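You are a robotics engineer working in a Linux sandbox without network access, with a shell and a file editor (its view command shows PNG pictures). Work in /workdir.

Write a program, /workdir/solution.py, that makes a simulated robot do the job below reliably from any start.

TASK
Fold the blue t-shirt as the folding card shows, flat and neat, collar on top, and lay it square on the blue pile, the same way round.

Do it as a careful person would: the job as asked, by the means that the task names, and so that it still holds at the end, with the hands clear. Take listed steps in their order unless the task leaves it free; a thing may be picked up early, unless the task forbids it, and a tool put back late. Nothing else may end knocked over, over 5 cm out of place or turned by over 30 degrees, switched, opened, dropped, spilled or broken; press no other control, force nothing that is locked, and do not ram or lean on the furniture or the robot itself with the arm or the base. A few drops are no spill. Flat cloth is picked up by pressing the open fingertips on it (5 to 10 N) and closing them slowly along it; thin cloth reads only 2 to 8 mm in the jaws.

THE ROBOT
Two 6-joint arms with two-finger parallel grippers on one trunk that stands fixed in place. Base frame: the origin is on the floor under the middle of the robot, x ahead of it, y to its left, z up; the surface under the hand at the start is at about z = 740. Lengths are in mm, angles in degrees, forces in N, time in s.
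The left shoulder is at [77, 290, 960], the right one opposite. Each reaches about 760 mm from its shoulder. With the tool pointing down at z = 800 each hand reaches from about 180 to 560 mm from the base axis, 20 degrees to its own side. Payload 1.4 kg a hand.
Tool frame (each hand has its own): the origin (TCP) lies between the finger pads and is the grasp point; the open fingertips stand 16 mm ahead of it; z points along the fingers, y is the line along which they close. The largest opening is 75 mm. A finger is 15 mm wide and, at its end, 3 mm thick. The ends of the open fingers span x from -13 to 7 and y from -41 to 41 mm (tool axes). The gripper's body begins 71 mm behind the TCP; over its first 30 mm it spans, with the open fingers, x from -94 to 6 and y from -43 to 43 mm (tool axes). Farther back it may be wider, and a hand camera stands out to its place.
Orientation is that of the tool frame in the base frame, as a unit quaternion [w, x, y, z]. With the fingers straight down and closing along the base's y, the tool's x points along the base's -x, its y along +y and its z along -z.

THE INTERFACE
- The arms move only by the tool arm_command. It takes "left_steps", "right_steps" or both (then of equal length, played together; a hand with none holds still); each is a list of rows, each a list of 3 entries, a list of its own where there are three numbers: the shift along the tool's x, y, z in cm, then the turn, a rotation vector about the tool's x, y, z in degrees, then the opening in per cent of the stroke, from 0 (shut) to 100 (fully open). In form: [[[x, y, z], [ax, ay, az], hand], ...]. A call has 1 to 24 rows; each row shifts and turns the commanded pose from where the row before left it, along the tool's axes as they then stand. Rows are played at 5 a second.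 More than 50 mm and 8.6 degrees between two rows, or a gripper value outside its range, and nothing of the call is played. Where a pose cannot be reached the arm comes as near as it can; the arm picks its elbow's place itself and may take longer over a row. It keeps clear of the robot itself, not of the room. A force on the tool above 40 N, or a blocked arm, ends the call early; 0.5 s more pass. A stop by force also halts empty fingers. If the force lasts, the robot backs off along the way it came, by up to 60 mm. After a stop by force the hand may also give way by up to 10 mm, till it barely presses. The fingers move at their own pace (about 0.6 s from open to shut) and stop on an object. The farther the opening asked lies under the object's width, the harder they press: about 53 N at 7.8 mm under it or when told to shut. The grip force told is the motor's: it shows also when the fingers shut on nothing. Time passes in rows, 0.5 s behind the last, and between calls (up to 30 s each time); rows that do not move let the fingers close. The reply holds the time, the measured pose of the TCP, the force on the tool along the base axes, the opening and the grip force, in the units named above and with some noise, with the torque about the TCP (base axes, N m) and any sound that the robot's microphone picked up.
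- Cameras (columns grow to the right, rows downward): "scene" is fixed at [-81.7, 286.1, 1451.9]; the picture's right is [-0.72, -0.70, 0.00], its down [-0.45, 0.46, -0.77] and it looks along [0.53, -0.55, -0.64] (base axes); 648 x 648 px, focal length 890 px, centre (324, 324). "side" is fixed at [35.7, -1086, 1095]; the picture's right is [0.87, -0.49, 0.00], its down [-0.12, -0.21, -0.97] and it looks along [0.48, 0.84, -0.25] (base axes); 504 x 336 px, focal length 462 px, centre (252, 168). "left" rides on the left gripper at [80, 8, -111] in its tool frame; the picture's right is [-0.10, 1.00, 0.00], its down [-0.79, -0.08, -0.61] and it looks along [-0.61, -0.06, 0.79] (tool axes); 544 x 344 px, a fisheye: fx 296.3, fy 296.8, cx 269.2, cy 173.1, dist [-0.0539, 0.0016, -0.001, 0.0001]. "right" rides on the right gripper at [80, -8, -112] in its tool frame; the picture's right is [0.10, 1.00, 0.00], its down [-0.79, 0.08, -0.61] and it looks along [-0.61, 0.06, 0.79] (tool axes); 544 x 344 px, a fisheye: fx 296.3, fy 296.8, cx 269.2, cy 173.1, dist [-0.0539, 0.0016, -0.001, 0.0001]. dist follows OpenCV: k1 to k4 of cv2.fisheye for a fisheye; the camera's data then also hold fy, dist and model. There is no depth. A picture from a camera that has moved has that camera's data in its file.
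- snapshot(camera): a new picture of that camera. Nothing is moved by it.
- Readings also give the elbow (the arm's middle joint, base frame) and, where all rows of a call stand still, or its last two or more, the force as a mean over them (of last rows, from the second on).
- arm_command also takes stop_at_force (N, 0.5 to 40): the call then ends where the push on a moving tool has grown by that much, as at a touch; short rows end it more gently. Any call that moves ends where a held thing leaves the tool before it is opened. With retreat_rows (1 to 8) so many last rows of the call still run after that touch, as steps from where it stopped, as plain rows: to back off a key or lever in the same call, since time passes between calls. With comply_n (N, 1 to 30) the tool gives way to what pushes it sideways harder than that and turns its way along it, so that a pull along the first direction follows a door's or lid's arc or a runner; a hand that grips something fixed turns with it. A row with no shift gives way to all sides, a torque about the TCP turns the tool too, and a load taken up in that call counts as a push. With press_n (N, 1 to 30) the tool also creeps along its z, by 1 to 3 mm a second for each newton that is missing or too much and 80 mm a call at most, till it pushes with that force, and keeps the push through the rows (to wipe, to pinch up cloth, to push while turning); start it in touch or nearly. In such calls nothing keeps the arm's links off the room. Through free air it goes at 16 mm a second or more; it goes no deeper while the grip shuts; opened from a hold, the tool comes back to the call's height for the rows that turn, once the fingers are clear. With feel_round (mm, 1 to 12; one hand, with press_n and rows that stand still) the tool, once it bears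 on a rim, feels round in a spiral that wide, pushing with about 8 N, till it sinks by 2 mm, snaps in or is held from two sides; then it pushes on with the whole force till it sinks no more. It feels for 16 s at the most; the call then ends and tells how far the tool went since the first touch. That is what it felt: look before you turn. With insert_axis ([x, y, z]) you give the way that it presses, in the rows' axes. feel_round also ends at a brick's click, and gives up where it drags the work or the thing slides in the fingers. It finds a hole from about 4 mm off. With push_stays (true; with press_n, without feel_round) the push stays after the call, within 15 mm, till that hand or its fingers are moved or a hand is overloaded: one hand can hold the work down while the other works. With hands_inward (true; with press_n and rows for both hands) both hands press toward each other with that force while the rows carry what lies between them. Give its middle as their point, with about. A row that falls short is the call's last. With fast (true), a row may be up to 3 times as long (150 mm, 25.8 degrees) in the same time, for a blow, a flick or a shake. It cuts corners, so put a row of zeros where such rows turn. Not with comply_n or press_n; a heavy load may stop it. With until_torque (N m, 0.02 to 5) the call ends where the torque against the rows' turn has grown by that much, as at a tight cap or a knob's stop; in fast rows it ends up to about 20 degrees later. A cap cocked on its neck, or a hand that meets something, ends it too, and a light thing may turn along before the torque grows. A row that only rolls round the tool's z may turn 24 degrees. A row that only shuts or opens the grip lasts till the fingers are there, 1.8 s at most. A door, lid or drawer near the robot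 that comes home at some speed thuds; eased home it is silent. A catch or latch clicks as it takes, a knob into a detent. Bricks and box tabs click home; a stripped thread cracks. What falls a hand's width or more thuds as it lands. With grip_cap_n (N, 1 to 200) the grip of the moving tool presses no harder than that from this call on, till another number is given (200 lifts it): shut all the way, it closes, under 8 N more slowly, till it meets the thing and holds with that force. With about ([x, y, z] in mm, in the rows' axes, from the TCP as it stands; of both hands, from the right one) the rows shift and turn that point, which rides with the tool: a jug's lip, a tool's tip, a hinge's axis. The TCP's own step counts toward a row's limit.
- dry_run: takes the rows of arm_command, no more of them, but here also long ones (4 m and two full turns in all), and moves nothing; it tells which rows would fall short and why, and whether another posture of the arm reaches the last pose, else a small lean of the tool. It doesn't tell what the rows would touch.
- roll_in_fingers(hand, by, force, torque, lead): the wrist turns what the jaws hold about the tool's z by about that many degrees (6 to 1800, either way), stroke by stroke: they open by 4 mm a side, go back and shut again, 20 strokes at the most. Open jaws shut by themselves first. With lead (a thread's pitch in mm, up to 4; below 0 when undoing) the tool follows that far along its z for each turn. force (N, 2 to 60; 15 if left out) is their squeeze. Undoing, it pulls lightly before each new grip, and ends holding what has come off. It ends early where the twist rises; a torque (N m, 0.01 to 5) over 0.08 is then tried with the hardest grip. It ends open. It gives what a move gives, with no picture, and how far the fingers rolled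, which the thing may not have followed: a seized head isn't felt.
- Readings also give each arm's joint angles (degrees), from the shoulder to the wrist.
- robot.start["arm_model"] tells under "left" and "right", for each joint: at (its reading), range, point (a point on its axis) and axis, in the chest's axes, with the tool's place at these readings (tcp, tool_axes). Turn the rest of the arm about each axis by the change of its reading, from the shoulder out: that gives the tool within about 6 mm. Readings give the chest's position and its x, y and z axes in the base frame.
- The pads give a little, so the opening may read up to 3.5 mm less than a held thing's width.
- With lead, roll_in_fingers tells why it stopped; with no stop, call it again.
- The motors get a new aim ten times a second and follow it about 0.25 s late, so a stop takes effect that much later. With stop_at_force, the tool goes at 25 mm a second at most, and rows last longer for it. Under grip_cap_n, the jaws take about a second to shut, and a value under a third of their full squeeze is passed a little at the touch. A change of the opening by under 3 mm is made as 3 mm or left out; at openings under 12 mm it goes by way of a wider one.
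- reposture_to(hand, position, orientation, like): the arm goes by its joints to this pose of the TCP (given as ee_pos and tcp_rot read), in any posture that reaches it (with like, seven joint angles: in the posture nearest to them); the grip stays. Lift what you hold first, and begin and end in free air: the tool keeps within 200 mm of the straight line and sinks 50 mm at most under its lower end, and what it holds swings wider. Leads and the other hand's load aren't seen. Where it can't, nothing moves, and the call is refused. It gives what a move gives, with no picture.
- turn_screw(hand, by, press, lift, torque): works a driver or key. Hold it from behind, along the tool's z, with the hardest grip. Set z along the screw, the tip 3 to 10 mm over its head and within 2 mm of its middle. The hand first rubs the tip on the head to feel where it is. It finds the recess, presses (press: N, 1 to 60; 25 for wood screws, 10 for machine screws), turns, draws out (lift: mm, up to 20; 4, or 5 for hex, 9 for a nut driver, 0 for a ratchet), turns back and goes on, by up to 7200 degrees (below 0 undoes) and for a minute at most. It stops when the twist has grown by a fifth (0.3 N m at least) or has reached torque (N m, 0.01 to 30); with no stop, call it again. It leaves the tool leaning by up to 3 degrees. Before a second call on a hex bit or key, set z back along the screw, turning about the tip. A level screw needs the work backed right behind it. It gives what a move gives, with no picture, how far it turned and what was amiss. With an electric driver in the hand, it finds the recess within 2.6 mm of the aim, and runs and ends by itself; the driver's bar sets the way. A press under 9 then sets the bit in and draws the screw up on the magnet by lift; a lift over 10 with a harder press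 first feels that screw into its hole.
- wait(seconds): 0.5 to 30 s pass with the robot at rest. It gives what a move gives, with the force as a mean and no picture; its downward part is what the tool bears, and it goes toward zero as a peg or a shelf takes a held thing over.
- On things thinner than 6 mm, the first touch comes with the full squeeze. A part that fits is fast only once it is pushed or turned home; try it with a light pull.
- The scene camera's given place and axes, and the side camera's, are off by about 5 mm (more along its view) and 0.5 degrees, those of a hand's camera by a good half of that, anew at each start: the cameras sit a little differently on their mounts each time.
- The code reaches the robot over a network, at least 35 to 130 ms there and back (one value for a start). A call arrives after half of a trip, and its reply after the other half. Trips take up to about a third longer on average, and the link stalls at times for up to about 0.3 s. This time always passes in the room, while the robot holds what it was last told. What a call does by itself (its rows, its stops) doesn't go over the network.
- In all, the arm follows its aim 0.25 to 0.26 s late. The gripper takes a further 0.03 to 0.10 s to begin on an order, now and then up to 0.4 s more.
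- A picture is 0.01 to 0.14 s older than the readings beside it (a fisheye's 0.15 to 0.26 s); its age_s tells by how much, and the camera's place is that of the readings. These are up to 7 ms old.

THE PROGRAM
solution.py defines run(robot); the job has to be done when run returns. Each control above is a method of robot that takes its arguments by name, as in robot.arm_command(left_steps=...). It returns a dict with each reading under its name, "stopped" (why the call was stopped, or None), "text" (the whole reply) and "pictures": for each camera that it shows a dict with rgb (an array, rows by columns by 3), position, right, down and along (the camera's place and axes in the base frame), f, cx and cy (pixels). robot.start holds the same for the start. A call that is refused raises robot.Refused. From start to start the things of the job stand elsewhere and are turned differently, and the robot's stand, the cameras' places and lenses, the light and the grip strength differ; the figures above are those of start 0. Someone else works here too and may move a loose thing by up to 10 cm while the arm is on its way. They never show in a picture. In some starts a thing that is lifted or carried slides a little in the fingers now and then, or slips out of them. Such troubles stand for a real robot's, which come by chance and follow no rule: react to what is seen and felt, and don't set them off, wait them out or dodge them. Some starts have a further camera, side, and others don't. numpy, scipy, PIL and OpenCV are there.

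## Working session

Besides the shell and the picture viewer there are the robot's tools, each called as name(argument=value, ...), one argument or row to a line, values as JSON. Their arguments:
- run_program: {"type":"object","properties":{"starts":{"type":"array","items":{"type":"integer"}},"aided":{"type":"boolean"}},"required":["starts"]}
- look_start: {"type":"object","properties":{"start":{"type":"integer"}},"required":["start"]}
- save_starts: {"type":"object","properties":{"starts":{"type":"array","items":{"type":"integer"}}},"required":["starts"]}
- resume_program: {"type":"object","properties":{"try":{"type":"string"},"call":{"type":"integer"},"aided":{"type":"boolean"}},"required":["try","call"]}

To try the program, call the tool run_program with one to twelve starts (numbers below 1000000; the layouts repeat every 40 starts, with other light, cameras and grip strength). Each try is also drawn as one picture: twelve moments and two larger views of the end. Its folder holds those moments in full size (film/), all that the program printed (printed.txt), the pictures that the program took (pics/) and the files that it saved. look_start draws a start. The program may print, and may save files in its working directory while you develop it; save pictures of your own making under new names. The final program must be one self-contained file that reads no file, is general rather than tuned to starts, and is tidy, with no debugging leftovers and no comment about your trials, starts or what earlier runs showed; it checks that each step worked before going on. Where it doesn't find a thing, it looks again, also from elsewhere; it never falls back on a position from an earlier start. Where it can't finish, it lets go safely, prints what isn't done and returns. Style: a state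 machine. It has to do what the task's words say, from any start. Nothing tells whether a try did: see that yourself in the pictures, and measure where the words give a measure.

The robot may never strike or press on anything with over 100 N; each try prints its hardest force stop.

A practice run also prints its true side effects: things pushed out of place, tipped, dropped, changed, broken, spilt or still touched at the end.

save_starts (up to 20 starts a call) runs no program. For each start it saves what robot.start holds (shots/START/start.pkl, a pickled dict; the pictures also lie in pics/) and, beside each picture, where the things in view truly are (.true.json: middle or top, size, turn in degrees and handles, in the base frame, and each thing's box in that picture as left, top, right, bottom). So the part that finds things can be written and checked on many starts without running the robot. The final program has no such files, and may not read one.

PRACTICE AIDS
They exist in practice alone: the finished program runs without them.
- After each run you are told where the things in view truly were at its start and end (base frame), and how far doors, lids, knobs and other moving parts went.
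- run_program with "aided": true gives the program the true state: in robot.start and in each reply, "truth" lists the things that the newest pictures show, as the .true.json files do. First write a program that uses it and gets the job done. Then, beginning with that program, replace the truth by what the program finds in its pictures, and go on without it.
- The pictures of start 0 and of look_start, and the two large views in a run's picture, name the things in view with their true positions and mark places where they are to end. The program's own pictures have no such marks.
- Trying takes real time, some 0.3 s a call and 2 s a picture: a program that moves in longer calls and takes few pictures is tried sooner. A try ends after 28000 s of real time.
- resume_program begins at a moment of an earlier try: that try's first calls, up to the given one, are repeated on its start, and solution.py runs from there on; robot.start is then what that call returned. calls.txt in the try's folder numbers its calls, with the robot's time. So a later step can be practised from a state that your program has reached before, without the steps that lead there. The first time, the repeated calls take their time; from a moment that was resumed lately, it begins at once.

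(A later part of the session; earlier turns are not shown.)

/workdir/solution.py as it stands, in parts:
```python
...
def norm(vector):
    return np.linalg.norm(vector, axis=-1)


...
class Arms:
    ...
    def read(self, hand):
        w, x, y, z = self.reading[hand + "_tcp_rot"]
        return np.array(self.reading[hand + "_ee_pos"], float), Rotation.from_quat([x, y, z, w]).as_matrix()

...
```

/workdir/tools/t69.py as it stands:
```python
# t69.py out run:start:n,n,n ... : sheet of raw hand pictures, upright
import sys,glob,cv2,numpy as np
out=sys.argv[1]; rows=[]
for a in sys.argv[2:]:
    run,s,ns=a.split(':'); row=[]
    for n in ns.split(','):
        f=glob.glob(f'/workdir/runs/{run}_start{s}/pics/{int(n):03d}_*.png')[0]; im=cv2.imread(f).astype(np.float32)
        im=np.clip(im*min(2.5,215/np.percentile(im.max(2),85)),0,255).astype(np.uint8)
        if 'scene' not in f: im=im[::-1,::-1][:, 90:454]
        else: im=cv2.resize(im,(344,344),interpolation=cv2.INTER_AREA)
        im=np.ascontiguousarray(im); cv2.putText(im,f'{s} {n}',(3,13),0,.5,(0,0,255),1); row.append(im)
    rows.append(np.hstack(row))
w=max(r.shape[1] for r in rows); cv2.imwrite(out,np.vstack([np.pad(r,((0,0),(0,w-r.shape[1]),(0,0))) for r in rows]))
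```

View /workdir/v/a2.png

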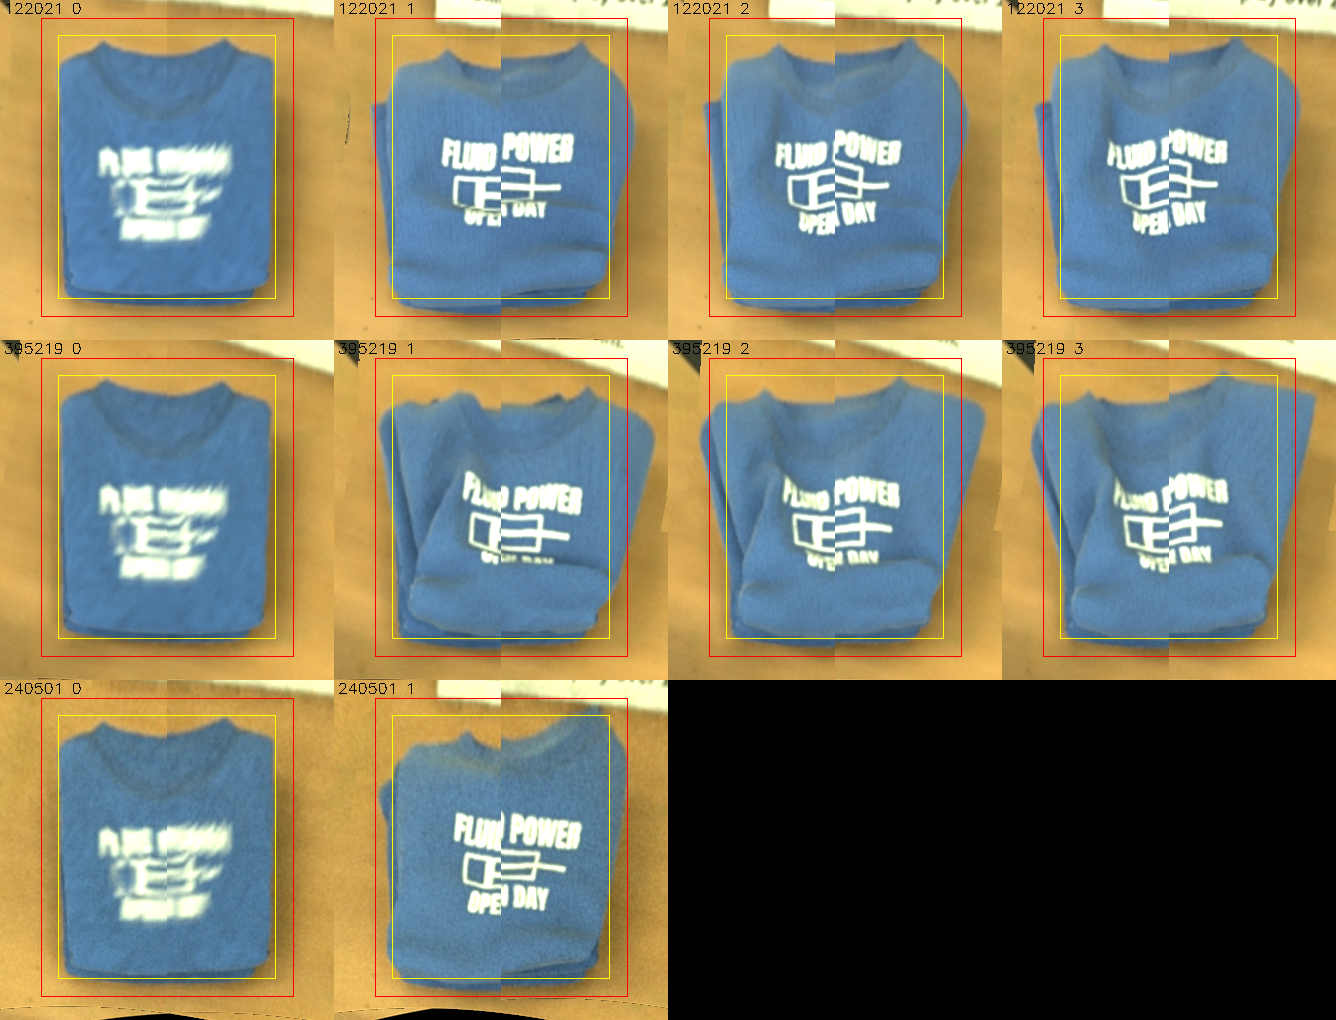

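```bash
cd /workdir; cat tools/lay.sh; ls runs | sed 's/_start.*//' | uniq -c | tail -18 | tr '\n' ' '; for r in 036 037 038 039 040 042 043 044 045 046 047; do echo -n "$r: "; ls -d runs/${r}_* 2>/dev/null | sed 's/.*start//' | tr '\n' ' '; echo; done; f=$(ls runs/040_*/log.txt | head -1); sed -n '/== pick_up/,$p' $f | cut -c1-260
```

```text
#!/bin/bash
cd /workdir; for d in $(ls -d runs/$1_start* | sort -t t -k3 -n); do s=${d##*start}; l=$d/log.txt; echo "$s size $(grep '^ bundle' $l | tail -1 | sed 's/.*\[/[/') ERR $(grep '^ pile ' $l | tail -1 | sed 's/.*ERR//;s/array//;s/np.float64//;s/[(),]//g') tips $(grep '^ tips' $l | tail -1 | sed 's/tips//;s/array//g;s/[(),.]//g')"; grep -E 'T (lay|FINAL)|^ print' $l | sed 's/own.*neck/neck/;s/, / /g;s/corners//' | cut -c1-110 | awk '/print/{p=$0;next}{print "   "$0, p; p=""}' | head -${2:-9}; done
     12 031      12 032      12 033      12 034      12 035      12 036      12 037      12 038      12 039      12 040      12 041       1 042       1 043       1 044       6 045       5 046       1 047      12 048 036: 241 250 255 266 271 273 278 295 306 313 335 353 
037: 249 253 256 259 260 262 276 277 279 281 375 393 
038: 13 14 16 206 22 220 233 277 281 33 55 62 
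039: 285 290 294 299 300 302 303 307 308 312 319 321 
040: 400 402 403 404 407 408 409 411 412 417 422 439 
042: 1002 
043: 1002 
044: 1002 
045: 441 442 445 471 472 482 
046: 442 472 482 501 522 
047: 1002 
== pick_up call 93 t162 real1237
 #94 travel t168 | r [505 -96 824] A[86 28 2] e[2 -2 -0] r[0 -0 -0] F[-5 -2 -1] g74.0 | l [513 9 825] A[-94 34 -2] e[2 3 -1] r[0 -0 0] F[-8 3 -1] g74.8 
 #95 pinch t169 | r [505 -96 789] A[86 28 2] e[1 -1 -3] r[0 -0 -0] F[1 0 2] g74.0 | l [513 9 790] A[-94 34 -2] e[1 1 -4] r[-0 -0 0] F[0 -1 1] g74.8 
 shift left [-25.6 -0.5 0 ]
 shift right [-6.9 2 0 ]
 #98 pinch t170 | r [498 -94 783] A[86 28 2] e[-2 -0 -10] r[0 -0 1] F[2 0 -0] g59.0 | l [488 9 784] A[-94 34 -2] e[-4 -2 -8] r[1 -0 -1] F[5 -2 -0] g58.8 
 #99 bear t172 | r [498 -94 745] A[86 28 2] e[-1 0 -3] r[0 -0 0] F[-1 -0 2] g59.0 | l [488 9 746] A[-94 34 -2] e[-2 -2 7] r[1 0 -1] F[-1 1 6] g58.8 
 #100 bear t174 | r [498 -94 745] A[86 28 2] e[-5 -1 -9] r[0 -0 1] F[-2 1 6] g59.0 | l [488 9 746] A[-94 34 -2] e[-3 -2 4] r[1 0 -1] F[-0 1 11] g58.8 
 #101 bear t175 | r [498 -94 745] A[86 28 2] e[-5 -2 -12] r[0 -1 1] F[-1 -1 11] g58.8 | l [488 9 746] A[-94 34 -2] e[-3 -2 3] r[1 0 -1] F[-3 3 12] g58.8 
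 #102 pinch t177 | r [484 -92 745] A[86 28 2] e[-8 1 -9] r[-1 0 2] F[4 -0 10] g6.8 | l [473 10 746] A[-94 34 -2] e[-1 -4 6] r[1 2 -2] F[4 -1 9] g7.6 
 #105 pick_up t180 | r [384 -88 1058] A[85 28 -2] e[1 5 2] r[-0 1 0] F[0 1 -2] g6.8 | l [394 22 1052] A[-94 36 1] e[-2 -3 2] r[0 1 0] F[-2 1 -3] g7.4 
== carry_to_pile call 105 t180 real1430
 #106 carry_to_pile t185 | r [432 -488 1058] A[84 6 -18] e[-3 12 -7] r[1 2 2] F[-3 5 -4] g6.6 | l [421 -377 1053] A[-71 100 4] e[-5 -3 -14] r[-1 -3 -0] F[-2 3 -0] g7.2 
 T hang own [[73, 25, 77], [63, -56, 113], [96, 67, 156], [115, -37, 131]] neck [116, -3, 55] corners [[117, -62], [149, 52], [100, 79], [49, -55]] top 277
 tips [array([110., 47., 237]), array([112., -50., 250])]
== lay_on_pile call 108 t185 real1499
 #110 lay_on_pile t195 | r [225 -517 822] A[74 -4 19] e[-2 9 1] r[2 3 1] F[3 -1 1] g6.4 | l [220 -406 822] A[-87 65 -10] e[11 -4 16] r[1 2 2] F[-2 7 3] g7.2 
 T lay own [[57, 34, 2], [22, -71, 7], [-17, 76, 15], [25, -42, 33]] neck [84, -2, 2] corners [[-100, -70], [99, -57], [88, 70], [-92, 59]] top 52
 tips [array([-78., 36., 36]), array([-96., -60., 21])]
 landing [0 0]
 #112 release t206 | r [225 -557 902] A[69 -6 22] e[7 -3 -3] r[1 0 -1] F[0 1 -1] g36.4 | l [212 -366 902] A[-87 65 -10] e[2 -5 6] r[-0 1 0] F[2 -6 1] g36.0 
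== inspect_pile call 112 t206 real1881
 #113 travel t212 | r [290 -310 910] A[0 0 0] e[0 1 -1] r[-1 0 0] F[2 -1 -0] g74.4 | l [300 330 910] A[0 0 0] e[-5 -1 -3] r[-1 -1 -0] F[-4 -0 -1] g73.0 
 #115 travel t214 | r [240 -404 987] A[3 0 0] e[-1 0 -1] r[-0 -0 -0] F[0 1 -2] g74.4 
 #117 travel t216 | r [240 -514 987] A[3 0 0] e[-1 2 -2] r[0 -1 0] F[-2 3 -2] g74.4 
 print [-0 -2] -1.2 neck [110 -5] over [-0 8 -1]
 T FINAL own [[56, 35, 2], [23, -71, 6], [-16, 77, 15], [28, -38, 32]] neck [87, 3, 2] corners [[-109, -70], [101, -52], [86, 75], [-102, 79]] top 48
 piles [([312.0, -438.0, 792.0], -84.0), ([324.0, -433.0, 771.0], -82.0), ([318.0, -431.0, 750.0], -85.0)]
 #119 travel t218 | r [290 -310 910] A[0 0 0] e[-1 1 -2] r[0 -0 -0] F[-0 -1 2] g74.4 
END t218 real1905 []
```

```bash
cd /workdir; cat prog/b_arms.py
```

```text
# --------------------------------------------------------------------------
# The arms: reach, clearance and motion
# --------------------------------------------------------------------------

SHOULDER = {"left": np.array([60.0, 300.0, 960.0]), "right": np.array([60.0, -300.0, 960.0])}
UPPER_ARM, FOREARM, WRIST, TOOL_LENGTH, TOOL_OFFSET = 264.0, 252.3, 74.0, 166.3, 44.0
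FOREARM_BEND = 13.76
FINGERTIP = np.array([0.0, 0.0, 16.0])
FINGERS_DOWN = np.diag([-1.0, 1.0, -1.0])
STIFFNESS = np.array([80, 80, 80, 10, 10, 10]) * 1000.0    # N mm per radian
FRICTION_LAG = np.radians([0.2, 1.0, 0.55, 0.85, 0.6, 1.3])
OPEN, EMPTY = 75.0, 0.9                                    # jaw openings

# Balls that cover a half-open hand (x, y, z in tool axes, radius), and the arm before it.
HAND_BALLS = np.array(
    [[80, 0, -111, 24], [45, 0, -120, 12], [-44, 0, -120, 33], [-44, 0, -155, 33], [-30, 0, -55, 16]]
    + [[x, y, -86, 20] for x in (-78, -44, -10) for y in (-28, 28)] + [[-45, y, -52, 20] for y in (-35, 35)], float)
RADII = np.r_[[58] * 9, 48, 42, 42, HAND_BALLS[:, 3]]
TRUNK_MIDDLE, TRUNK_HALF = np.array([30.0, 0.0, 835.0]), np.array([130.0, 470.0, 58.0])
CARD_LEAN = np.radians(18)
ANGLE_GRID = np.stack(np.meshgrid(*[np.arange(-3.0, 4.0)] * 3), -1).reshape(-1, 3)

# A point of a hand's path: fingertips, (yaw, tilt, lean), opening, force that the fingertips exert.
NO_FORCE = np.zeros(3)
Way = namedtuple("Way", "tip angles gap force", defaults=(NO_FORCE,))


def between(first, second, share):
    return Way(*(mix(a, b, share) for a, b in zip(first, second)))


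def stride(first, second):
    """How many rows at full speed lie between two points of a path."""
    return max(norm(second.tip - first.tip) / 43, norm(np.subtract(second.angles, first.angles)) / 7.5)


def tool_axes(angles):
    """Tool axes for rows of (yaw, tilt, lean); all zero is fingers straight down."""
    yaw, tilt, lean = np.atleast_2d(angles).T
    return Rotation.from_euler("ZXY", np.c_[yaw, lean, -tilt], degrees=True).as_matrix() @ FINGERS_DOWN


def hand_angles(axes):
    yaw, lean, tilt = Rotation.from_matrix(axes @ FINGERS_DOWN).as_euler("ZXY", degrees=True)
    return np.array([yaw, -tilt, lean])


class Card(namedtuple("Card", "foot half_width")):
    """The folding card: it leans back from its front edge, on whose middle the frame foot lies."""

    def distance(self, points):
        """How far points are from it, below zero inside it."""
        u, v = np.moveaxis(self.foot.local(points), -1, 0)
        front = (points[..., 2] - TABLE) * np.sin(CARD_LEAN) - u * np.cos(CARD_LEAN)
        return box_distance(np.stack([front, abs(v) - self.half_width], -1))


NO_CARD = Card(Frame((2000, 0), 0), 0)


class Posture:
    """An arm's joints (as they read) and links for each of several hand angles at one fingertip place."""

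    def __init__(self, hand, tip, angles, offsets):
        self.axes = tool_axes(angles)
        self.tcp = tip - self.axes @ FINGERTIP
        x, z = self.axes[..., 0], self.axes[..., 2]
        wrist = self.tcp - TOOL_LENGTH * z - TOOL_OFFSET * x
        out = unit((wrist - SHOULDER[hand]) * [1, 1, 0])
        across = np.cross(UP, out)
        link = unit(z - dot(z, across)[:, None] * across)
        link_x = np.cross(across, link)
        knuckle, shoulder = wrist - WRIST * link, SHOULDER[hand] + 20 * out
        span = knuckle - shoulder
        self.stretch = norm(span)
        bend = np.arccos(np.clip((self.stretch ** 2 - UPPER_ARM ** 2 - FOREARM ** 2)
                                 / (2 * UPPER_ARM * FOREARM), -1, 1))
        rise = (np.arctan2(dot(span, out), span[:, 2])
                - np.arctan2(FOREARM * np.sin(bend), UPPER_ARM + FOREARM * np.cos(bend)))
        pitch = np.arctan2(dot(link, out), link[:, 2]) % (2 * np.pi)
        self.joints = np.degrees(np.stack([
            np.arctan2(out[:, 1], out[:, 0]), rise, bend, pitch - rise - bend - np.radians(FOREARM_BEND),
            np.arcsin(np.clip(dot(z, across), -1, 1)),
            np.arctan2(dot(x, np.cross(z, link_x)), dot(x, link_x))], 1)) - offsets
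        elbow = shoulder + UPPER_ARM * (np.sin(rise)[:, None] * out + np.cos(rise)[:, None] * UP)
        self.hinges = [(UP, SHOULDER[hand]), (across[0], shoulder[0]), (across[0], elbow[0]),
                       (across[0], knuckle[0]), (np.cross(link[0], across[0]), wrist[0]), (z[0], wrist[0])]
        crook = mix(elbow, knuckle, 0.25) + 45 * np.cross(unit(knuckle - elbow), across)
        arm = ([mix(shoulder, elbow, s) for s in (0.3, 0.5, 0.7, 0.85, 1)]
               + [mix(crook, knuckle, s) for s in (0, 0.25, 0.5, 0.75, 1)] + [wrist, wrist - 60 * link_x])
        gripper = self.tcp[:, None] + np.einsum("nij,mj->nmi", self.axes, HAND_BALLS[:, :3])
        self.balls = np.concatenate([np.stack(arm, 1), gripper], 1)

    def trouble(self, card, other):
        """By how much each posture oversteps the reach or comes too near to something."""
        limits = 3 * (abs(self.joints[:, 3:]) - [83, 75, 108]).max(1)
        low, radii = self.balls[:, 5:], RADII[5:]
        gaps = [low[..., 2] - TABLE - radii - 6, box_distance(abs(low - TRUNK_MIDDLE) - TRUNK_HALF) - radii - 16,
                self.card_gaps(card)]
        if other is not None:
            gaps.append((norm(self.balls[:, :, None] - other) - RADII[:, None] - RADII).min(-1) - 24)
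        return np.max([self.stretch - 499, 170 - self.stretch, limits] + [-g.min(1) for g in gaps], 0)

    def card_gaps(self, card):
        """The room that each ball has to spare before it comes too near to the card."""
        return card.distance(self.balls) - RADII - 14

    def jacobian(self):
        return np.array([np.r_[np.cross(axis, self.tcp[0] - point), axis] for axis, point in self.hinges]).T


class Arms:
    """Plays fingertip paths, allowing for the joints' give and for what their readings are off by."""

    PARKED = {"left": np.array([300.0, 330.0, 910.0]), "right": np.array([290.0, -310.0, 910.0])}

    def __init__(self, robot):
        self.robot = robot
        self.reading = robot.start
        self.card = NO_CARD
        self.offsets = {hand: np.zeros(6) for hand in HANDS}  # true joint angles less those read
        self.drift = {hand: np.zeros(6) for hand in HANDS}    # which way each joint last went
        self.trim = {hand: np.zeros(3) for hand in HANDS}     # what the aim is found to miss by
        self.aim = {hand: self.read(hand) for hand in HANDS}
        self.adrift = set()                                   # hands whose aim is in doubt since a call was cut short
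        self.way = {hand: self.felt(hand) for hand in HANDS}

    def read(self, hand):
        w, x, y, z = self.reading[hand + "_tcp_rot"]
        return np.array(self.reading[hand + "_ee_pos"], float), Rotation.from_quat([x, y, z, w]).as_matrix()

    def gap(self, hand):
        return self.reading[hand + "_finger_gap"]

    def force(self, hand):
        return np.array(self.reading[hand + "_ft_force"], float)

    def levers(self, hand):
        """How a degree at each joint turns and shifts the tool, in its own axes."""
        tcp, axes = self.read(hand)
        jacobian = self.posture(hand, tcp + axes @ FINGERTIP, hand_angles(axes)).jacobian()
        return np.vstack([axes.T @ jacobian[3:], axes.T @ np.radians(jacobian[:3])])

    def felt(self, hand):
        """Where a hand is, by its readings."""
        (tcp, axes), error = self.read(hand), self.levers(hand) @ self.offsets[hand]
        tcp, axes = tcp + axes @ error[3:], axes @ turn(error[:3])
        return Way(tcp + axes @ FINGERTIP, hand_angles(axes), self.gap(hand))

    def posture(self, hand, tip, angles):
        return Posture(hand, tip, angles, self.offsets[hand])

    def reachable(self, hand, tip, wanted, weights=(1, 1, 1), near=None, other=None):
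        """The hand angles nearest to those wanted that the arm can take, and the trouble left."""
        wanted = np.array(wanted, float)
        if near is None or abs(wanted - near).max() < 15:
            trouble = self.posture(hand, tip, wanted).trouble(self.card, other)[0]
            if trouble <= 0:
                return wanted, trouble
        best = wanted if near is None else near
        for step in (25, 10, 4, 1.5) if near is None else (4, 4, 1.5):
            angles = best + ANGLE_GRID * step
            troubles = self.posture(hand, tip, angles).trouble(self.card, other)
            choice = (norm((angles - wanted) * weights) + 6 * np.maximum(troubles, 0)).argmin()
            best, trouble = angles[choice], troubles[choice]
        return best, trouble

    def settle(self, hands, axes=(1, 1, 1)):
        """Take what the hands miss their places by out of the moves that follow."""
        for hand in hands:
            self.trim[hand] = self.trim[hand] + np.clip(self.way[hand].tip - self.felt(hand).tip, -12, 12) * axes

    def travel(self, goals, weights=(1, 1, 1)):
        """Go straight to the goals (hand: Way) through free air, starting and ending gently."""
        ends, count = {}, 0
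        for hand, goal in goals.items():
            self.trim[hand] = np.zeros(3)
            goal = goal._replace(angles=self.reachable(hand, goal.tip, goal.angles, weights)[0])
            if stride(self.way[hand], goal) > 0.1 or abs(goal.gap - self.way[hand].gap) > 2:
                ends[hand], count = goal, max(count, int(1.3 * stride(self.way[hand], goal)) + 2)
        if ends and not self.move({hand: [between(self.way[hand], end, mix(share, ease(share), 0.5))
                                          for share in shares(count)] for hand, end in ends.items()}):
            return False
        for hand in self.adrift & set(ends):
            self.adrift.remove(hand)
            if norm(self.felt(hand).tip - self.way[hand].tip) > 9:
                self.recover_aim(hand)
        return True

    def recover_aim(self, hand):
        """Tell the pose that a hand is commanded to from where it has come to rest in free air."""
        (tcp, axes), felt, way = self.aim[hand], self.felt(hand), self.way[hand]
        felt_axes, meant_axes = tool_axes([felt.angles, way.angles])
        self.aim[hand] = (tcp + felt.tip - way.tip - (felt_axes - meant_axes) @ FINGERTIP,
                          felt_axes @ meant_axes.T @ axes)
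        self.move({hand: [way] * 2})

    def parked(self, hand):
        return Way(self.PARKED[hand], (0, 0, 0), OPEN)

    def move(self, paths, weights=(1, 1, 1)):
        """Follow paths (hand: list of Way, equally long).  False if that was cut short."""
        hands = sorted(paths, key=SIDE.get)
        aims, starts = [], [self.way[hand] for hand in hands]
        for ends in zip(*(paths[hand] for hand in hands)):
            for share in shares(int(max(map(stride, starts, ends))) + 1):
                aim = {}
                for hand, start, end in zip(hands, starts, ends):
                    aim[hand] = self.plan(hand, between(start, end, share), weights, mind_other=hand == hands[-1])
                aims.append(aim)
            starts = ends
        return self.play(aims)

    def plan(self, hand, way, weights, mind_other):
        """The pose to command for the next point of a path."""
        last, other = self.way[hand], self.way[OTHER[hand]]
        balls = self.posture(OTHER[hand], other.tip, other.angles).balls[0] if mind_other else None
        angles = self.reachable(hand, way.tip, way.angles, weights, last.angles, balls)[0]
        posture = self.posture(hand, way.tip, angles)
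        moved = posture.joints[0] - self.posture(hand, last.tip, last.angles).joints[0]
        self.drift[hand] = np.clip(self.drift[hand] + moved / 0.7, -1, 1)
        jacobian = posture.jacobian()
        lead = jacobian @ (self.drift[hand] * FRICTION_LAG + way.force @ jacobian[:3] / STIFFNESS
                           - np.radians(self.offsets[hand]))
        self.way[hand] = way._replace(angles=angles)
        return (posture.tcp[0] + lead[:3] + self.trim[hand],
                turn(np.degrees(lead[3:])) @ posture.axes[0], float(way.gap))

    def rows(self, aims):
        """Rows of arm_command that lead through the aims, and the aim that each belongs to."""
        rows, poses, at = [], [], dict(self.aim)
        for index, aim in enumerate(aims):
            steps = {hand: (goal[0] - at[hand][0], turn_between(at[hand][1], goal[1])) for hand, goal in aim.items()}
            count = int(np.ceil(max(max(norm(shift) / 49, norm(spin) / 8.5, 1) for shift, spin in steps.values())))
            for _ in range(count):
                row = {}
                for hand, (shift, spin) in steps.items():
                    tcp, axes = at[hand]
                    row[hand] = [(axes.T @ shift / count / 10).tolist(), (spin / count).tolist(),
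                                 float(np.clip(100 * aim[hand][2] / OPEN, 0, 100))]
                    at[hand] = tcp + shift / count, axes @ turn(spin / count)
                rows.append(row)
                poses.append((index, dict(at)))
        return rows, poses

    def play(self, aims):
        while aims:
            rows, poses = self.rows(aims)
            count = int(np.ceil(len(rows) / np.ceil(len(rows) / 24)))
            self.reading = self.robot.arm_command(
                **{hand + "_steps": [row[hand] for row in rows[:count]] for hand in aims[0]})
            stop = self.reading["stopped"]
            short = dict(re.findall(r"(left|right) hand out of reach[^\n]*?row (\d+)", self.reading["text"]))
            cut = [int(row) for row in list(short.values()) + re.findall(r"in row (\d+)", stop or "")]
            played = min(cut + [count])
            index, self.aim = poses[played - 1]
            for hand in aims[0] if stop else short:
                self.aim[hand] = self.read(hand)
                self.adrift.add(hand)
            holding = all(self.gap(hand) > EMPTY for hand in aims[0])
            if stop and not ("left the tool" in stop and holding):
                self.way.update({hand: self.felt(hand)._replace(gap=aims[index][hand][2]) for hand in aims[0]})
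                return False
            unfinished = not cut and played < len(poses) and poses[played][0] == index
            aims = aims[index if unfinished else index + 1:]
        return True
```

```bash
cd /workdir; cat > tools/t71.py <<'E'
import re,glob,sys,numpy as np
N=lambda s:np.array([float(x) for x in re.findall(r'-?\d+\.?\d*|nan',s.replace('np.float64','').replace('array',''))])
rows=[]
for r in sys.argv[1:]:
  for f in sorted(glob.glob(f'/workdir/runs/{r}_start*/log.txt')):
    s=int(f.split('start')[1].split('/')[0]); L=open(f).read().split('\n')
    try:
        ih=[i for i,l in enumerate(L) if l.startswith(' T hang')][-1]; il=[i for i,l in enumerate(L) if l.startswith(' T lay')][-1]
        fin=[i for i,l in enumerate(L) if l.startswith(' T FINAL')][0]
    except IndexError: continue
    h,ht,la,lt,land,fi=N(L[ih]),N(L[ih+1]),N(L[il]),N(L[il+1]),N(L[il+2]),N(L[fin]); pr=L[fin-1]
    over=N(pr.split('over')[1]) if 'over' in pr else np.full(3,np.nan)
    size=N([l for l in L if l.startswith(' bundle')][-1])[-3:]; pile=N([l for l in L if l.startswith(' pile ')][-1])
    c=fi[15:23].reshape(4,2); w=min(np.linalg.norm(c[0]-c[1]),np.linalg.norm(c[1]-c[2])) 
    e=[np.linalg.norm(c[0]-c[1]),np.linalg.norm(c[1]-c[2])]; d=[c[0]-c[1],c[1]-c[2]]; w=e[0] if abs(d[0][1])>abs(d[0][0]) else e[1]
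    rows.append((w,f"{r} {s:4d} L{s%40:2d} P{pile[0]:4.0f}{pile[1]:5.0f}{pile[2]:4.0f} land{land[0]:4.0f} sz{size[0]:4.0f}{size[1]:4.0f}{size[2]:4.0f} hang du{ht[0]-ht[3]:4.0f} dz{ht[2]-ht[5]:4.0f} ap{ht[1]-ht[4]:4.0f} v{(ht[1]+ht[4])/2:3.0f} nk{h[13]:4.0f} hem{h[1]:4.0f}{h[4]:4.0f} z{h[2]:4.0f}{h[5]:4.0f} | lay du{lt[0]-lt[3]:4.0f} nk{la[13]:4.0f} hem{la[1]:4.0f}{la[4]:4.0f} | W{w:4.0f} over{over[0]:4.0f}{over[1]:4.0f}"))
for w,t in sorted(rows): print(t)
E
python3 tools/t71.py 036 037 038 039 040 045 046; grep -h "^FAR_END\|^TILT_AT" runs/03[6-9]_*/solution.py runs/04[05]_*/solution.py | sort | uniq -c
```

```text
039  300 L20 P 386 -489 -12 land -80 sz 219 161 158 hang du -15 dz -14 ap  91 v 56 nk  39 hem  86   2 z  74  65 | lay du -15 nk  60 hem  80   6 | W 110 over   9   0
040  400 L 0 P 306 -451   5 land   0 sz 232 157 167 hang du  -2 dz -13 ap  97 v -2 nk  -3 hem  25 -56 z  77 113 | lay du  18 nk  -2 hem  34 -71 | W 128 over  -0   8
039  321 L 1 P 436 -337  -2 land   0 sz 213 152 161 hang du -10 dz  -4 ap  81 v 20 nk  26 hem  24 -10 z  63  34 | lay du   2 nk  -2 hem  19 -38 | W 144 over   1   0
038  206 L 6 P 352 -439  -0 land   0 sz 216 174 191 hang du  -5 dz   1 ap 122 v  7 nk  -3 hem  18 -37 z  58  46 | lay du  -5 nk -30 hem  17 -36 | W 156 over   0  23
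039  302 L22 P 354 -456 -19 land -55 sz 224 156 165 hang du -21 dz  -6 ap  87 v 34 nk  31 hem  44 -23 z  71  52 | lay du -19 nk -11 hem  44 -50 | W 160 over  -2 nan
038   13 L13 P 381 -396 -17 land -20 sz 219 163 165 hang du -11 dz   9 ap 105 v  4 nk  12 hem  49 -22 z  65  52 | lay du  -8 nk   6 hem  64 -28 | W 161 over   3   0
039  285 L 5 P 408 -340  -4 land   0 sz 207 170 178 hang du  -3 dz -12 ap 100 v 12 nk -11 hem  28 -46 z  32  22 | lay du   6 nk -20 hem  18 -45 | W 163 over   2  -0
039  307 L27 P 346 -362  -4 land   0 sz 228 162 160 hang du  -5 dz  -8 ap  89 v 14 nk   8 hem  13 -49 z  75  95 | lay du  -1 nk  -7 hem  15 -69 | W 167 over  -1   3
038  220 L20 P 384 -490 -12 land -75 sz 228 166 177 hang du -20 dz   7 ap 108 v 54 nk  63 hem  77 -10 z  71  59 | lay du -25 nk  56 hem  87 -18 | W 168 over  11   0
037  253 L13 P 390 -394 -17 land -28 sz 228 174 173 hang du  -6 dz   6 ap 117 v  6 nk  36 hem  30 -20 z  77  63 | lay du  -1 nk  17 hem  33 -50 | W 169 over   8   6
037  260 L20 P 382 -490 -13 land-112 sz 222 179 186 hang du   1 dz  -7 ap 104 v 31 nk  45 hem  52  -5 z  76  41 | lay du   0 nk  27 hem  74 -15 | W 170 over  -0  -4
039  308 L28 P 317 -372  -9 land   0 sz 216 160 169 hang du   0 dz   3 ap 105 v 10 nk -15 hem  34 -30 z  49  48 | lay du  -3 nk -13 hem  37 -32 | W 170 over   7   6
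039  290 L10 P 344 -435   7 land   0 sz 223 170 168 hang du  -3 dz -14 ap 102 v 15 nk -11 hem  31 -53 z  56  60 | lay du   3 nk -10 hem  28 -53 | W 171 over  -1   9
037  276 L36 P 322 -380 -13 land   0 sz 226 163 165 hang du  -4 dz  -6 ap  98 v  3 nk  12 hem  40 -29 z  77  64 | lay du   5 nk  -3 hem  55 -35 | W 172 over  -5   2
038   16 L16 P 392 -422  -4 land -15 sz 216 169 174 hang du -14 dz   3 ap 115 v 14 nk  29 hem  43 -22 z  77  53 | lay du  -3 nk   1 hem  37 -42 | W 172 over   4   3
038   62 L22 P 360 -450 -18 land -50 sz 227 162 165 hang du -25 dz   3 ap  92 v 39 nk  31 hem  42 -13 z  85  61 | lay du -19 nk   5 hem  30 -34 | W 175 over  -4  15
039  299 L19 P 366 -414  18 land   0 sz 224 170 165 hang du  -6 dz   0 ap 105 v 20 nk -10 hem  53 -31 z  68  33 | lay du  -8 nk -19 hem  40 -21 | W 175 over   1  19
039  294 L14 P 346 -377   0 land   0 sz 219 163 180 hang du   0 dz   5 ap 108 v  8 nk  -8 hem  68 -42 z  61  54 | lay du  -4 nk -17 hem  80 -37 | W 176 over  19   5
038   55 L15 P 330 -322 -22 land   0 sz 222 170 180 hang du  -1 dz  15 ap 125 v 16 nk   1 hem  61 -15 z  81  56 | lay du  -8 nk -22 hem  53 -17 | W 176 over   7   4
038  281 L 1 P 436 -338  -2 land   0 sz 227 172 178 hang du  -7 dz   1 ap 122 v 14 nk  46 hem  29 -40 z  88  72 | lay du   7 nk  22 hem  36 -54 | W 177 over  13   1
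045  445 L 5 P 401 -338  -3 land   0 sz 227 192 179 hang du  -6 dz  -4 ap 115 v 16 nk   9 hem  66 -59 z  60  57 | lay du   2 nk -23 hem  67 -57 | W 177 over   4  21
045  472 L32 P 418 -305 -18 land   0 sz 215 184 177 hang du  -3 dz   8 ap 120 v -2 nk  17 hem  38 -37 z  46  51 | lay du   2 nk  22 hem  60 -44 | W 178 over  17   4
040  403 L 3 P 372 -359 -18 land   0 sz 225 169 190 hang du  -5 dz  -6 ap 103 v  8 nk   5 hem  19 -27 z  74  57 | lay du  -4 nk  -5 hem  20  -6 | W 178 over  -3   6
037  281 L 1 P 436 -339  -2 land   0 sz 236 173 180 hang du  -8 dz  -6 ap 112 v 12 nk  12 hem  20 -52 z  67  84 | lay du  -1 nk  -2 hem  20 -78 | W 178 over  13  14
037  262 L22 P 358 -450 -18 land -63 sz 223 161 172 hang du  -5 dz   1 ap  96 v 34 nk  36 hem  46 -17 z  80  52 | lay du  -2 nk  15 hem  51 -30 | W 178 over  -3  12
039  312 L32 P 416 -298 -18 land   0 sz 223 187 184 hang du   0 dz  12 ap 127 v  2 nk   6 hem  47 -55 z  57  50 | lay du  -4 nk  14 hem  50 -60 | W 180 over  12   4
039  303 L23 P 307 -425   8 land   0 sz 225 166 176 hang du  -8 dz   1 ap 107 v 10 nk   2 hem  45 -39 z  68  61 | lay du   5 nk -21 hem  34 -55 | W 180 over   2  22
038  233 L33 P 306 -331   6 land   0 sz 221 185 180 hang du  -3 dz   2 ap 123 v  6 nk  -6 hem  53 -48 z  52  54 | lay du   0 nk -12 hem  55 -63 | W 181 over   4  20
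037  279 L39 P 362 -447  -2 land -28 sz 222 170 172 hang du  -2 dz  -6 ap 105 v 20 nk  26 hem  31 -31 z  62  58 | lay du   4 nk  23 hem  39 -48 | W 182 over  13  -0
038   14 L14 P 347 -382   1 land   0 sz 220 171 169 hang du   1 dz -10 ap 137 v  4 nk  19 hem  62 -46 z  57  45 | lay du   7 nk  10 hem  68 -68 | W 182 over  23   5
040  439 L39 P 361 -446  -2 land -20 sz 222 166 167 hang du -10 dz   2 ap  98 v 22 nk  11 hem  38 -25 z  62  61 | lay du  -6 nk   1 hem  30 -36 | W 182 over   2   7
037  256 L16 P 392 -424  -4 land -28 sz 217 158 182 hang du  -4 dz   9 ap 110 v 14 nk   3 hem  35 -14 z  51  54 | lay du -12 nk  -5 hem  32   6 | W 183 over   2   2
037  249 L 9 P 330 -481   3 land -28 sz 221 174 168 hang du  -1 dz   6 ap 109 v 12 nk   0 hem  35 -32 z  70  51 | lay du   6 nk  -2 hem  34 -49 | W 184 over   1  13
040  402 L 2 P 472 -284   4 land   0 sz 211 172 193 hang du  -9 dz -12 ap 109 v 22 nk  14 hem  63 -18 z  62  36 | lay du   3 nk -13 hem  78 -37 | W 185 over  12   3
037  259 L19 P 366 -417  18 land   0 sz 224 161 166 hang du  -4 dz   4 ap 105 v 12 nk   5 hem  57 -46 z  71  50 | lay du   1 nk -29 hem  57 -59 | W 186 over  -0  39
038   33 L33 P 311 -332   6 land   0 sz 218 177 182 hang du  -1 dz  -3 ap 125 v  6 nk  12 hem  49 -53 z  38  45 | lay du  -1 nk  12 hem  66 -60 | W 188 over  17   4
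040  409 L 9 P 327 -480   4 land -20 sz 229 178 182 hang du  -6 dz  -1 ap 109 v 18 nk  -5 hem  57 -53 z  67  96 | lay du   8 nk -11 hem  98 -64 | W 188 over  21  16
038  277 L37 P 384 -374   4 land   0 sz 221 176 169 hang du  -1 dz   4 ap 117 v 16 nk   3 hem  69 -32 z  57  54 | lay du  -5 nk -14 hem  55 -49 | W 188 over   5  15
038   22 L22 P 360 -453 -18 land -45 sz 222 159 176 hang du -17 dz   0 ap 125 v 38 nk  52 hem  59 -34 z  52  64 | lay du -19 nk  15 hem  47 -55 | W 189 over  -0 nan
040  407 L 7 P 316 -374   4 land   0 sz 215 185 182 hang du   1 dz   9 ap 123 v 10 nk   0 hem  52 -41 z  44  36 | lay du  -4 nk  -7 hem  62 -53 | W 189 over  23  10
037  375 L15 P 330 -326 -22 land   0 sz 208 181 189 hang du  -3 dz  -2 ap 112 v 12 nk   6 hem  50 -38 z  35  34 | lay du   4 nk  -1 hem  82 -43 | W 190 over  15  -0
045  441 L 1 P 430 -339  -2 land   0 sz 224 176 181 hang du  -4 dz   6 ap 115 v 20 nk  11 hem  69 -48 z  75  39 | lay du  -3 nk -15 hem  81 -56 | W 190 over  12  12
045  471 L31 P 424 -318  30 land   0 sz 223 167 172 hang du   2 dz   5 ap 105 v 16 nk  -1 hem  47 -51 z  70  49 | lay du  -6 nk  -4 hem  48 -51 | W 190 over  12  13
040  411 L11 P 295 -440  -1 land   0 sz 223 172 187 hang du   0 dz   0 ap 117 v -2 nk  -2 hem  31 -42 z  75  53 | lay du   7 nk   8 hem  45 -43 | W 191 over  14   8
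039  319 L39 P 364 -446  -2 land -20 sz 227 170 172 hang du  -8 dz   6 ap 111 v 18 nk  -8 hem  60 -45 z  54  57 | lay du  -8 nk   3 hem  94 -40 | W 191 over  11   9
037  393 L33 P 309 -330   7 land   0 sz 221 178 172 hang du  -1 dz   6 ap 115 v 12 nk   6 hem  62 -50 z  60  73 | lay du   0 nk   8 hem  62 -54 | W 191 over   8  15
040  408 L 8 P 362 -337  11 land   0 sz 225 190 190 hang du   8 dz  17 ap 127 v  4 nk -13 hem  54 -58 z  59  51 | lay du  -5 nk -12 hem  59 -74 | W 191 over  21  26
040  412 L12 P 368 -385  15 land   0 sz 234 162 172 hang du  -3 dz   7 ap 100 v 16 nk  18 hem  26 -48 z  99  74 | lay du  -5 nk  -6 hem  37 -64 | W 196 over   1  26
040  422 L22 P 357 -451 -18 land -45 sz 230 194 181 hang du -19 dz  -5 ap 107 v 38 nk  20 hem  65 -50 z  69  80 | lay du -17 nk  20 hem  80 -62 | W 200 over  16 nan
040  404 L 4 P 352 -338  11 land   0 sz 230 185 182 hang du   5 dz   4 ap 122 v 20 nk   7 hem  69 -68 z  78  69 | lay du   4 nk   5 hem  61 -99 | W 202 over  14  27
045  482 L 2 P 472 -281   5 land   0 sz 215 216 206 hang du  -4 dz  11 ap 133 v 26 nk -41 hem  91 -41 z  81  56 | lay du  -6 nk -61 hem  94 -72 | W 217 over  24  21
040  417 L17 P 310 -433   1 land   0 sz 227 176 185 hang du  -5 dz  -6 ap 120 v  5 nk -29 hem  59 -55 z  59  66 | lay du  -3 nk -31 hem  70 -59 | W 225 over  21  26
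037  277 L37 P 384 -376   4 land   0 sz 222 171 186 hang du   1 dz   0 ap 120 v 15 nk   1 hem 110 -48 z  42  87 | lay du   1 nk -38 hem 105 -49 | W 247 over  32  31
     12 FAR_END, NEAR_END, DIP = np.array([122.0, 7.0]), np.array([-83.0, -3.0]), 43.0
     12 FAR_END, NEAR_END, DIP = np.array([122.0, 7.0]), np.array([-84.0, -3.0]), 41.0
     36 FAR_END, NEAR_END, DIP = np.array([122.0, 7.0]), np.array([-87.0, -3.0]), 38.0
      6 FAR_END, NEAR_END, DIP = np.array([124.0, 10.0]), np.array([-80.0, -2.0]), 41.0
     66 TILT_AT_PINCH, TILT_HANGING, TILT_AT_END = (34, 28), (50, 28), (40, 28)    # left hand, right hand
```

```bash
cd /workdir; cat > tools/t72.py <<'E'
import re,glob,sys,numpy as np
N=lambda s:np.array([float(x) for x in re.findall(r'-?\d+\.?\d*|nan',s.replace('np.float64','').replace('array',''))])
D=[]
for r in sys.argv[1:]:
  for f in sorted(glob.glob(f'/workdir/runs/{r}_start*/log.txt')):
    s=int(f.split('start')[1].split('/')[0]); L=open(f).read().split('\n')
    try:
        ih=[i for i,l in enumerate(L) if l.startswith(' T hang')][-1]; il=[i for i,l in enumerate(L) if l.startswith(' T lay')][-1]
        fin=[i for i,l in enumerate(L) if l.startswith(' T FINAL')][0]
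    except IndexError: continue
    h,ht,la,lt,land,fi=N(L[ih]),N(L[ih+1]),N(L[il]),N(L[il+1]),N(L[il+2]),N(L[fin]); pr=L[fin-1]
    if 'over' not in pr: continue
    over=N(pr.split('over')[1]); size=N([l for l in L if l.startswith(' bundle')][-1])[-3:]; pile=N([l for l in L if l.startswith(' pile ')][-1])
    b=N([l for l in L if l.startswith(' T inspect_bundle')][-1]); st=[l for l in L if l.startswith(' shirt') and '(1, -1)' in l][-1]; w=N(st.split('{')[1])
    c=[l for l in L[:ih] if 'carry_to_pile t' in l and '|' in l][-1].split('|'); cr,cl=N(c[1]),N(c[2])
    pk=[l for l in L[:ih] if ' pinch t' in l][-1].split('|'); pr_,pl_=N(pk[1]),N(pk[2])
    if np.isnan(over[:2]).any() or s==482: continue
    D.append(dict(s=s,osum=over[0]+over[1],ol=over[0],orr=over[1],len=size[0],wf=size[1],ws=size[2],ap=ht[1]-ht[4],stretch=ht[1]-ht[4]-size[1],du=ht[0]-ht[3],dz=ht[2]-ht[5],pa=pile[2],px=pile[0],py=pile[1],
      bhl=b[1],bhr=b[4],bhem=abs(b[1]-b[4]),bhu=(b[0]+b[3])/2,hemL=(w[1]),shL=w[2],hemR=w[4],shR=w[5],tl=cl[4],tr=cr[4],hz=(h[2]+h[5])/2,hnk=h[13]-(ht[1]+ht[4])/2,hhem=h[1]-h[4],hhl=h[1]-(ht[1]+ht[4])/2,nz=h[14],gl=pl_[-1],gr=pr_[-1],lnk=la[13],split=la[1]-la[13]))
K=[k for k in D[0] if k!='s']; X={k:np.array([d[k] for d in D]) for k in K}; print(len(D))
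for k in K: print('%8s mean %6.1f sd %5.1f  r(osum) %5.2f slope %5.2f  r(ol) %5.2f r(or) %5.2f'%(k,X[k].mean(),X[k].std(),np.corrcoef(X[k],X['osum'])[0,1],np.polyfit(X[k],X['osum'],1)[0],np.corrcoef(X[k],X['ol'])[0,1],np.corrcoef(X[k],X['orr'])[0,1]))
for ks in(('wf','ws'),('wf','ws','pa'),('wf','ws','pa','len'),('bhem','pa','ws'),('bhem','pa','ws','wf','len'),('ap','pa','len')):
    A=np.c_[np.array([X[k]-X[k].mean() for k in ks]).T,np.ones(len(D))]; c=np.linalg.lstsq(A,X['osum'],rcond=None)[0]; print(ks,c.round(2),'resid',(X['osum']-A@c).std().round(1))
E
python3 tools/t72.py 037 038 039 040 045; ls runs/048_start395219/film; python3 tools/t69.py v/a1.png 048:122021:129,130,131,150 048:395219:117,118,138,139 048:240501:113,114,133,134
```

```text
00_0s.png
01_26s.png
02_38s.png
03_63s.png
04_81s.png
05_108s.png
06_121s.png
07_149s.png
08_172s.png
09_200s.png
10_238s.png
11_265s.pngTraceback (most recent call last):
  File "/workdir/tools/t72.py", line 16, in <module>
    pk=[l for l in L[:ih] if ' pinch t' in l][-1].split('|'); pr_,pl_=N(pk[1]),N(pk[2])
       ~~~~~~~~~~~~~~~~~~~~~~~~~~~~~~~~~~~~~~^^^^
IndexError: list index out of range
```

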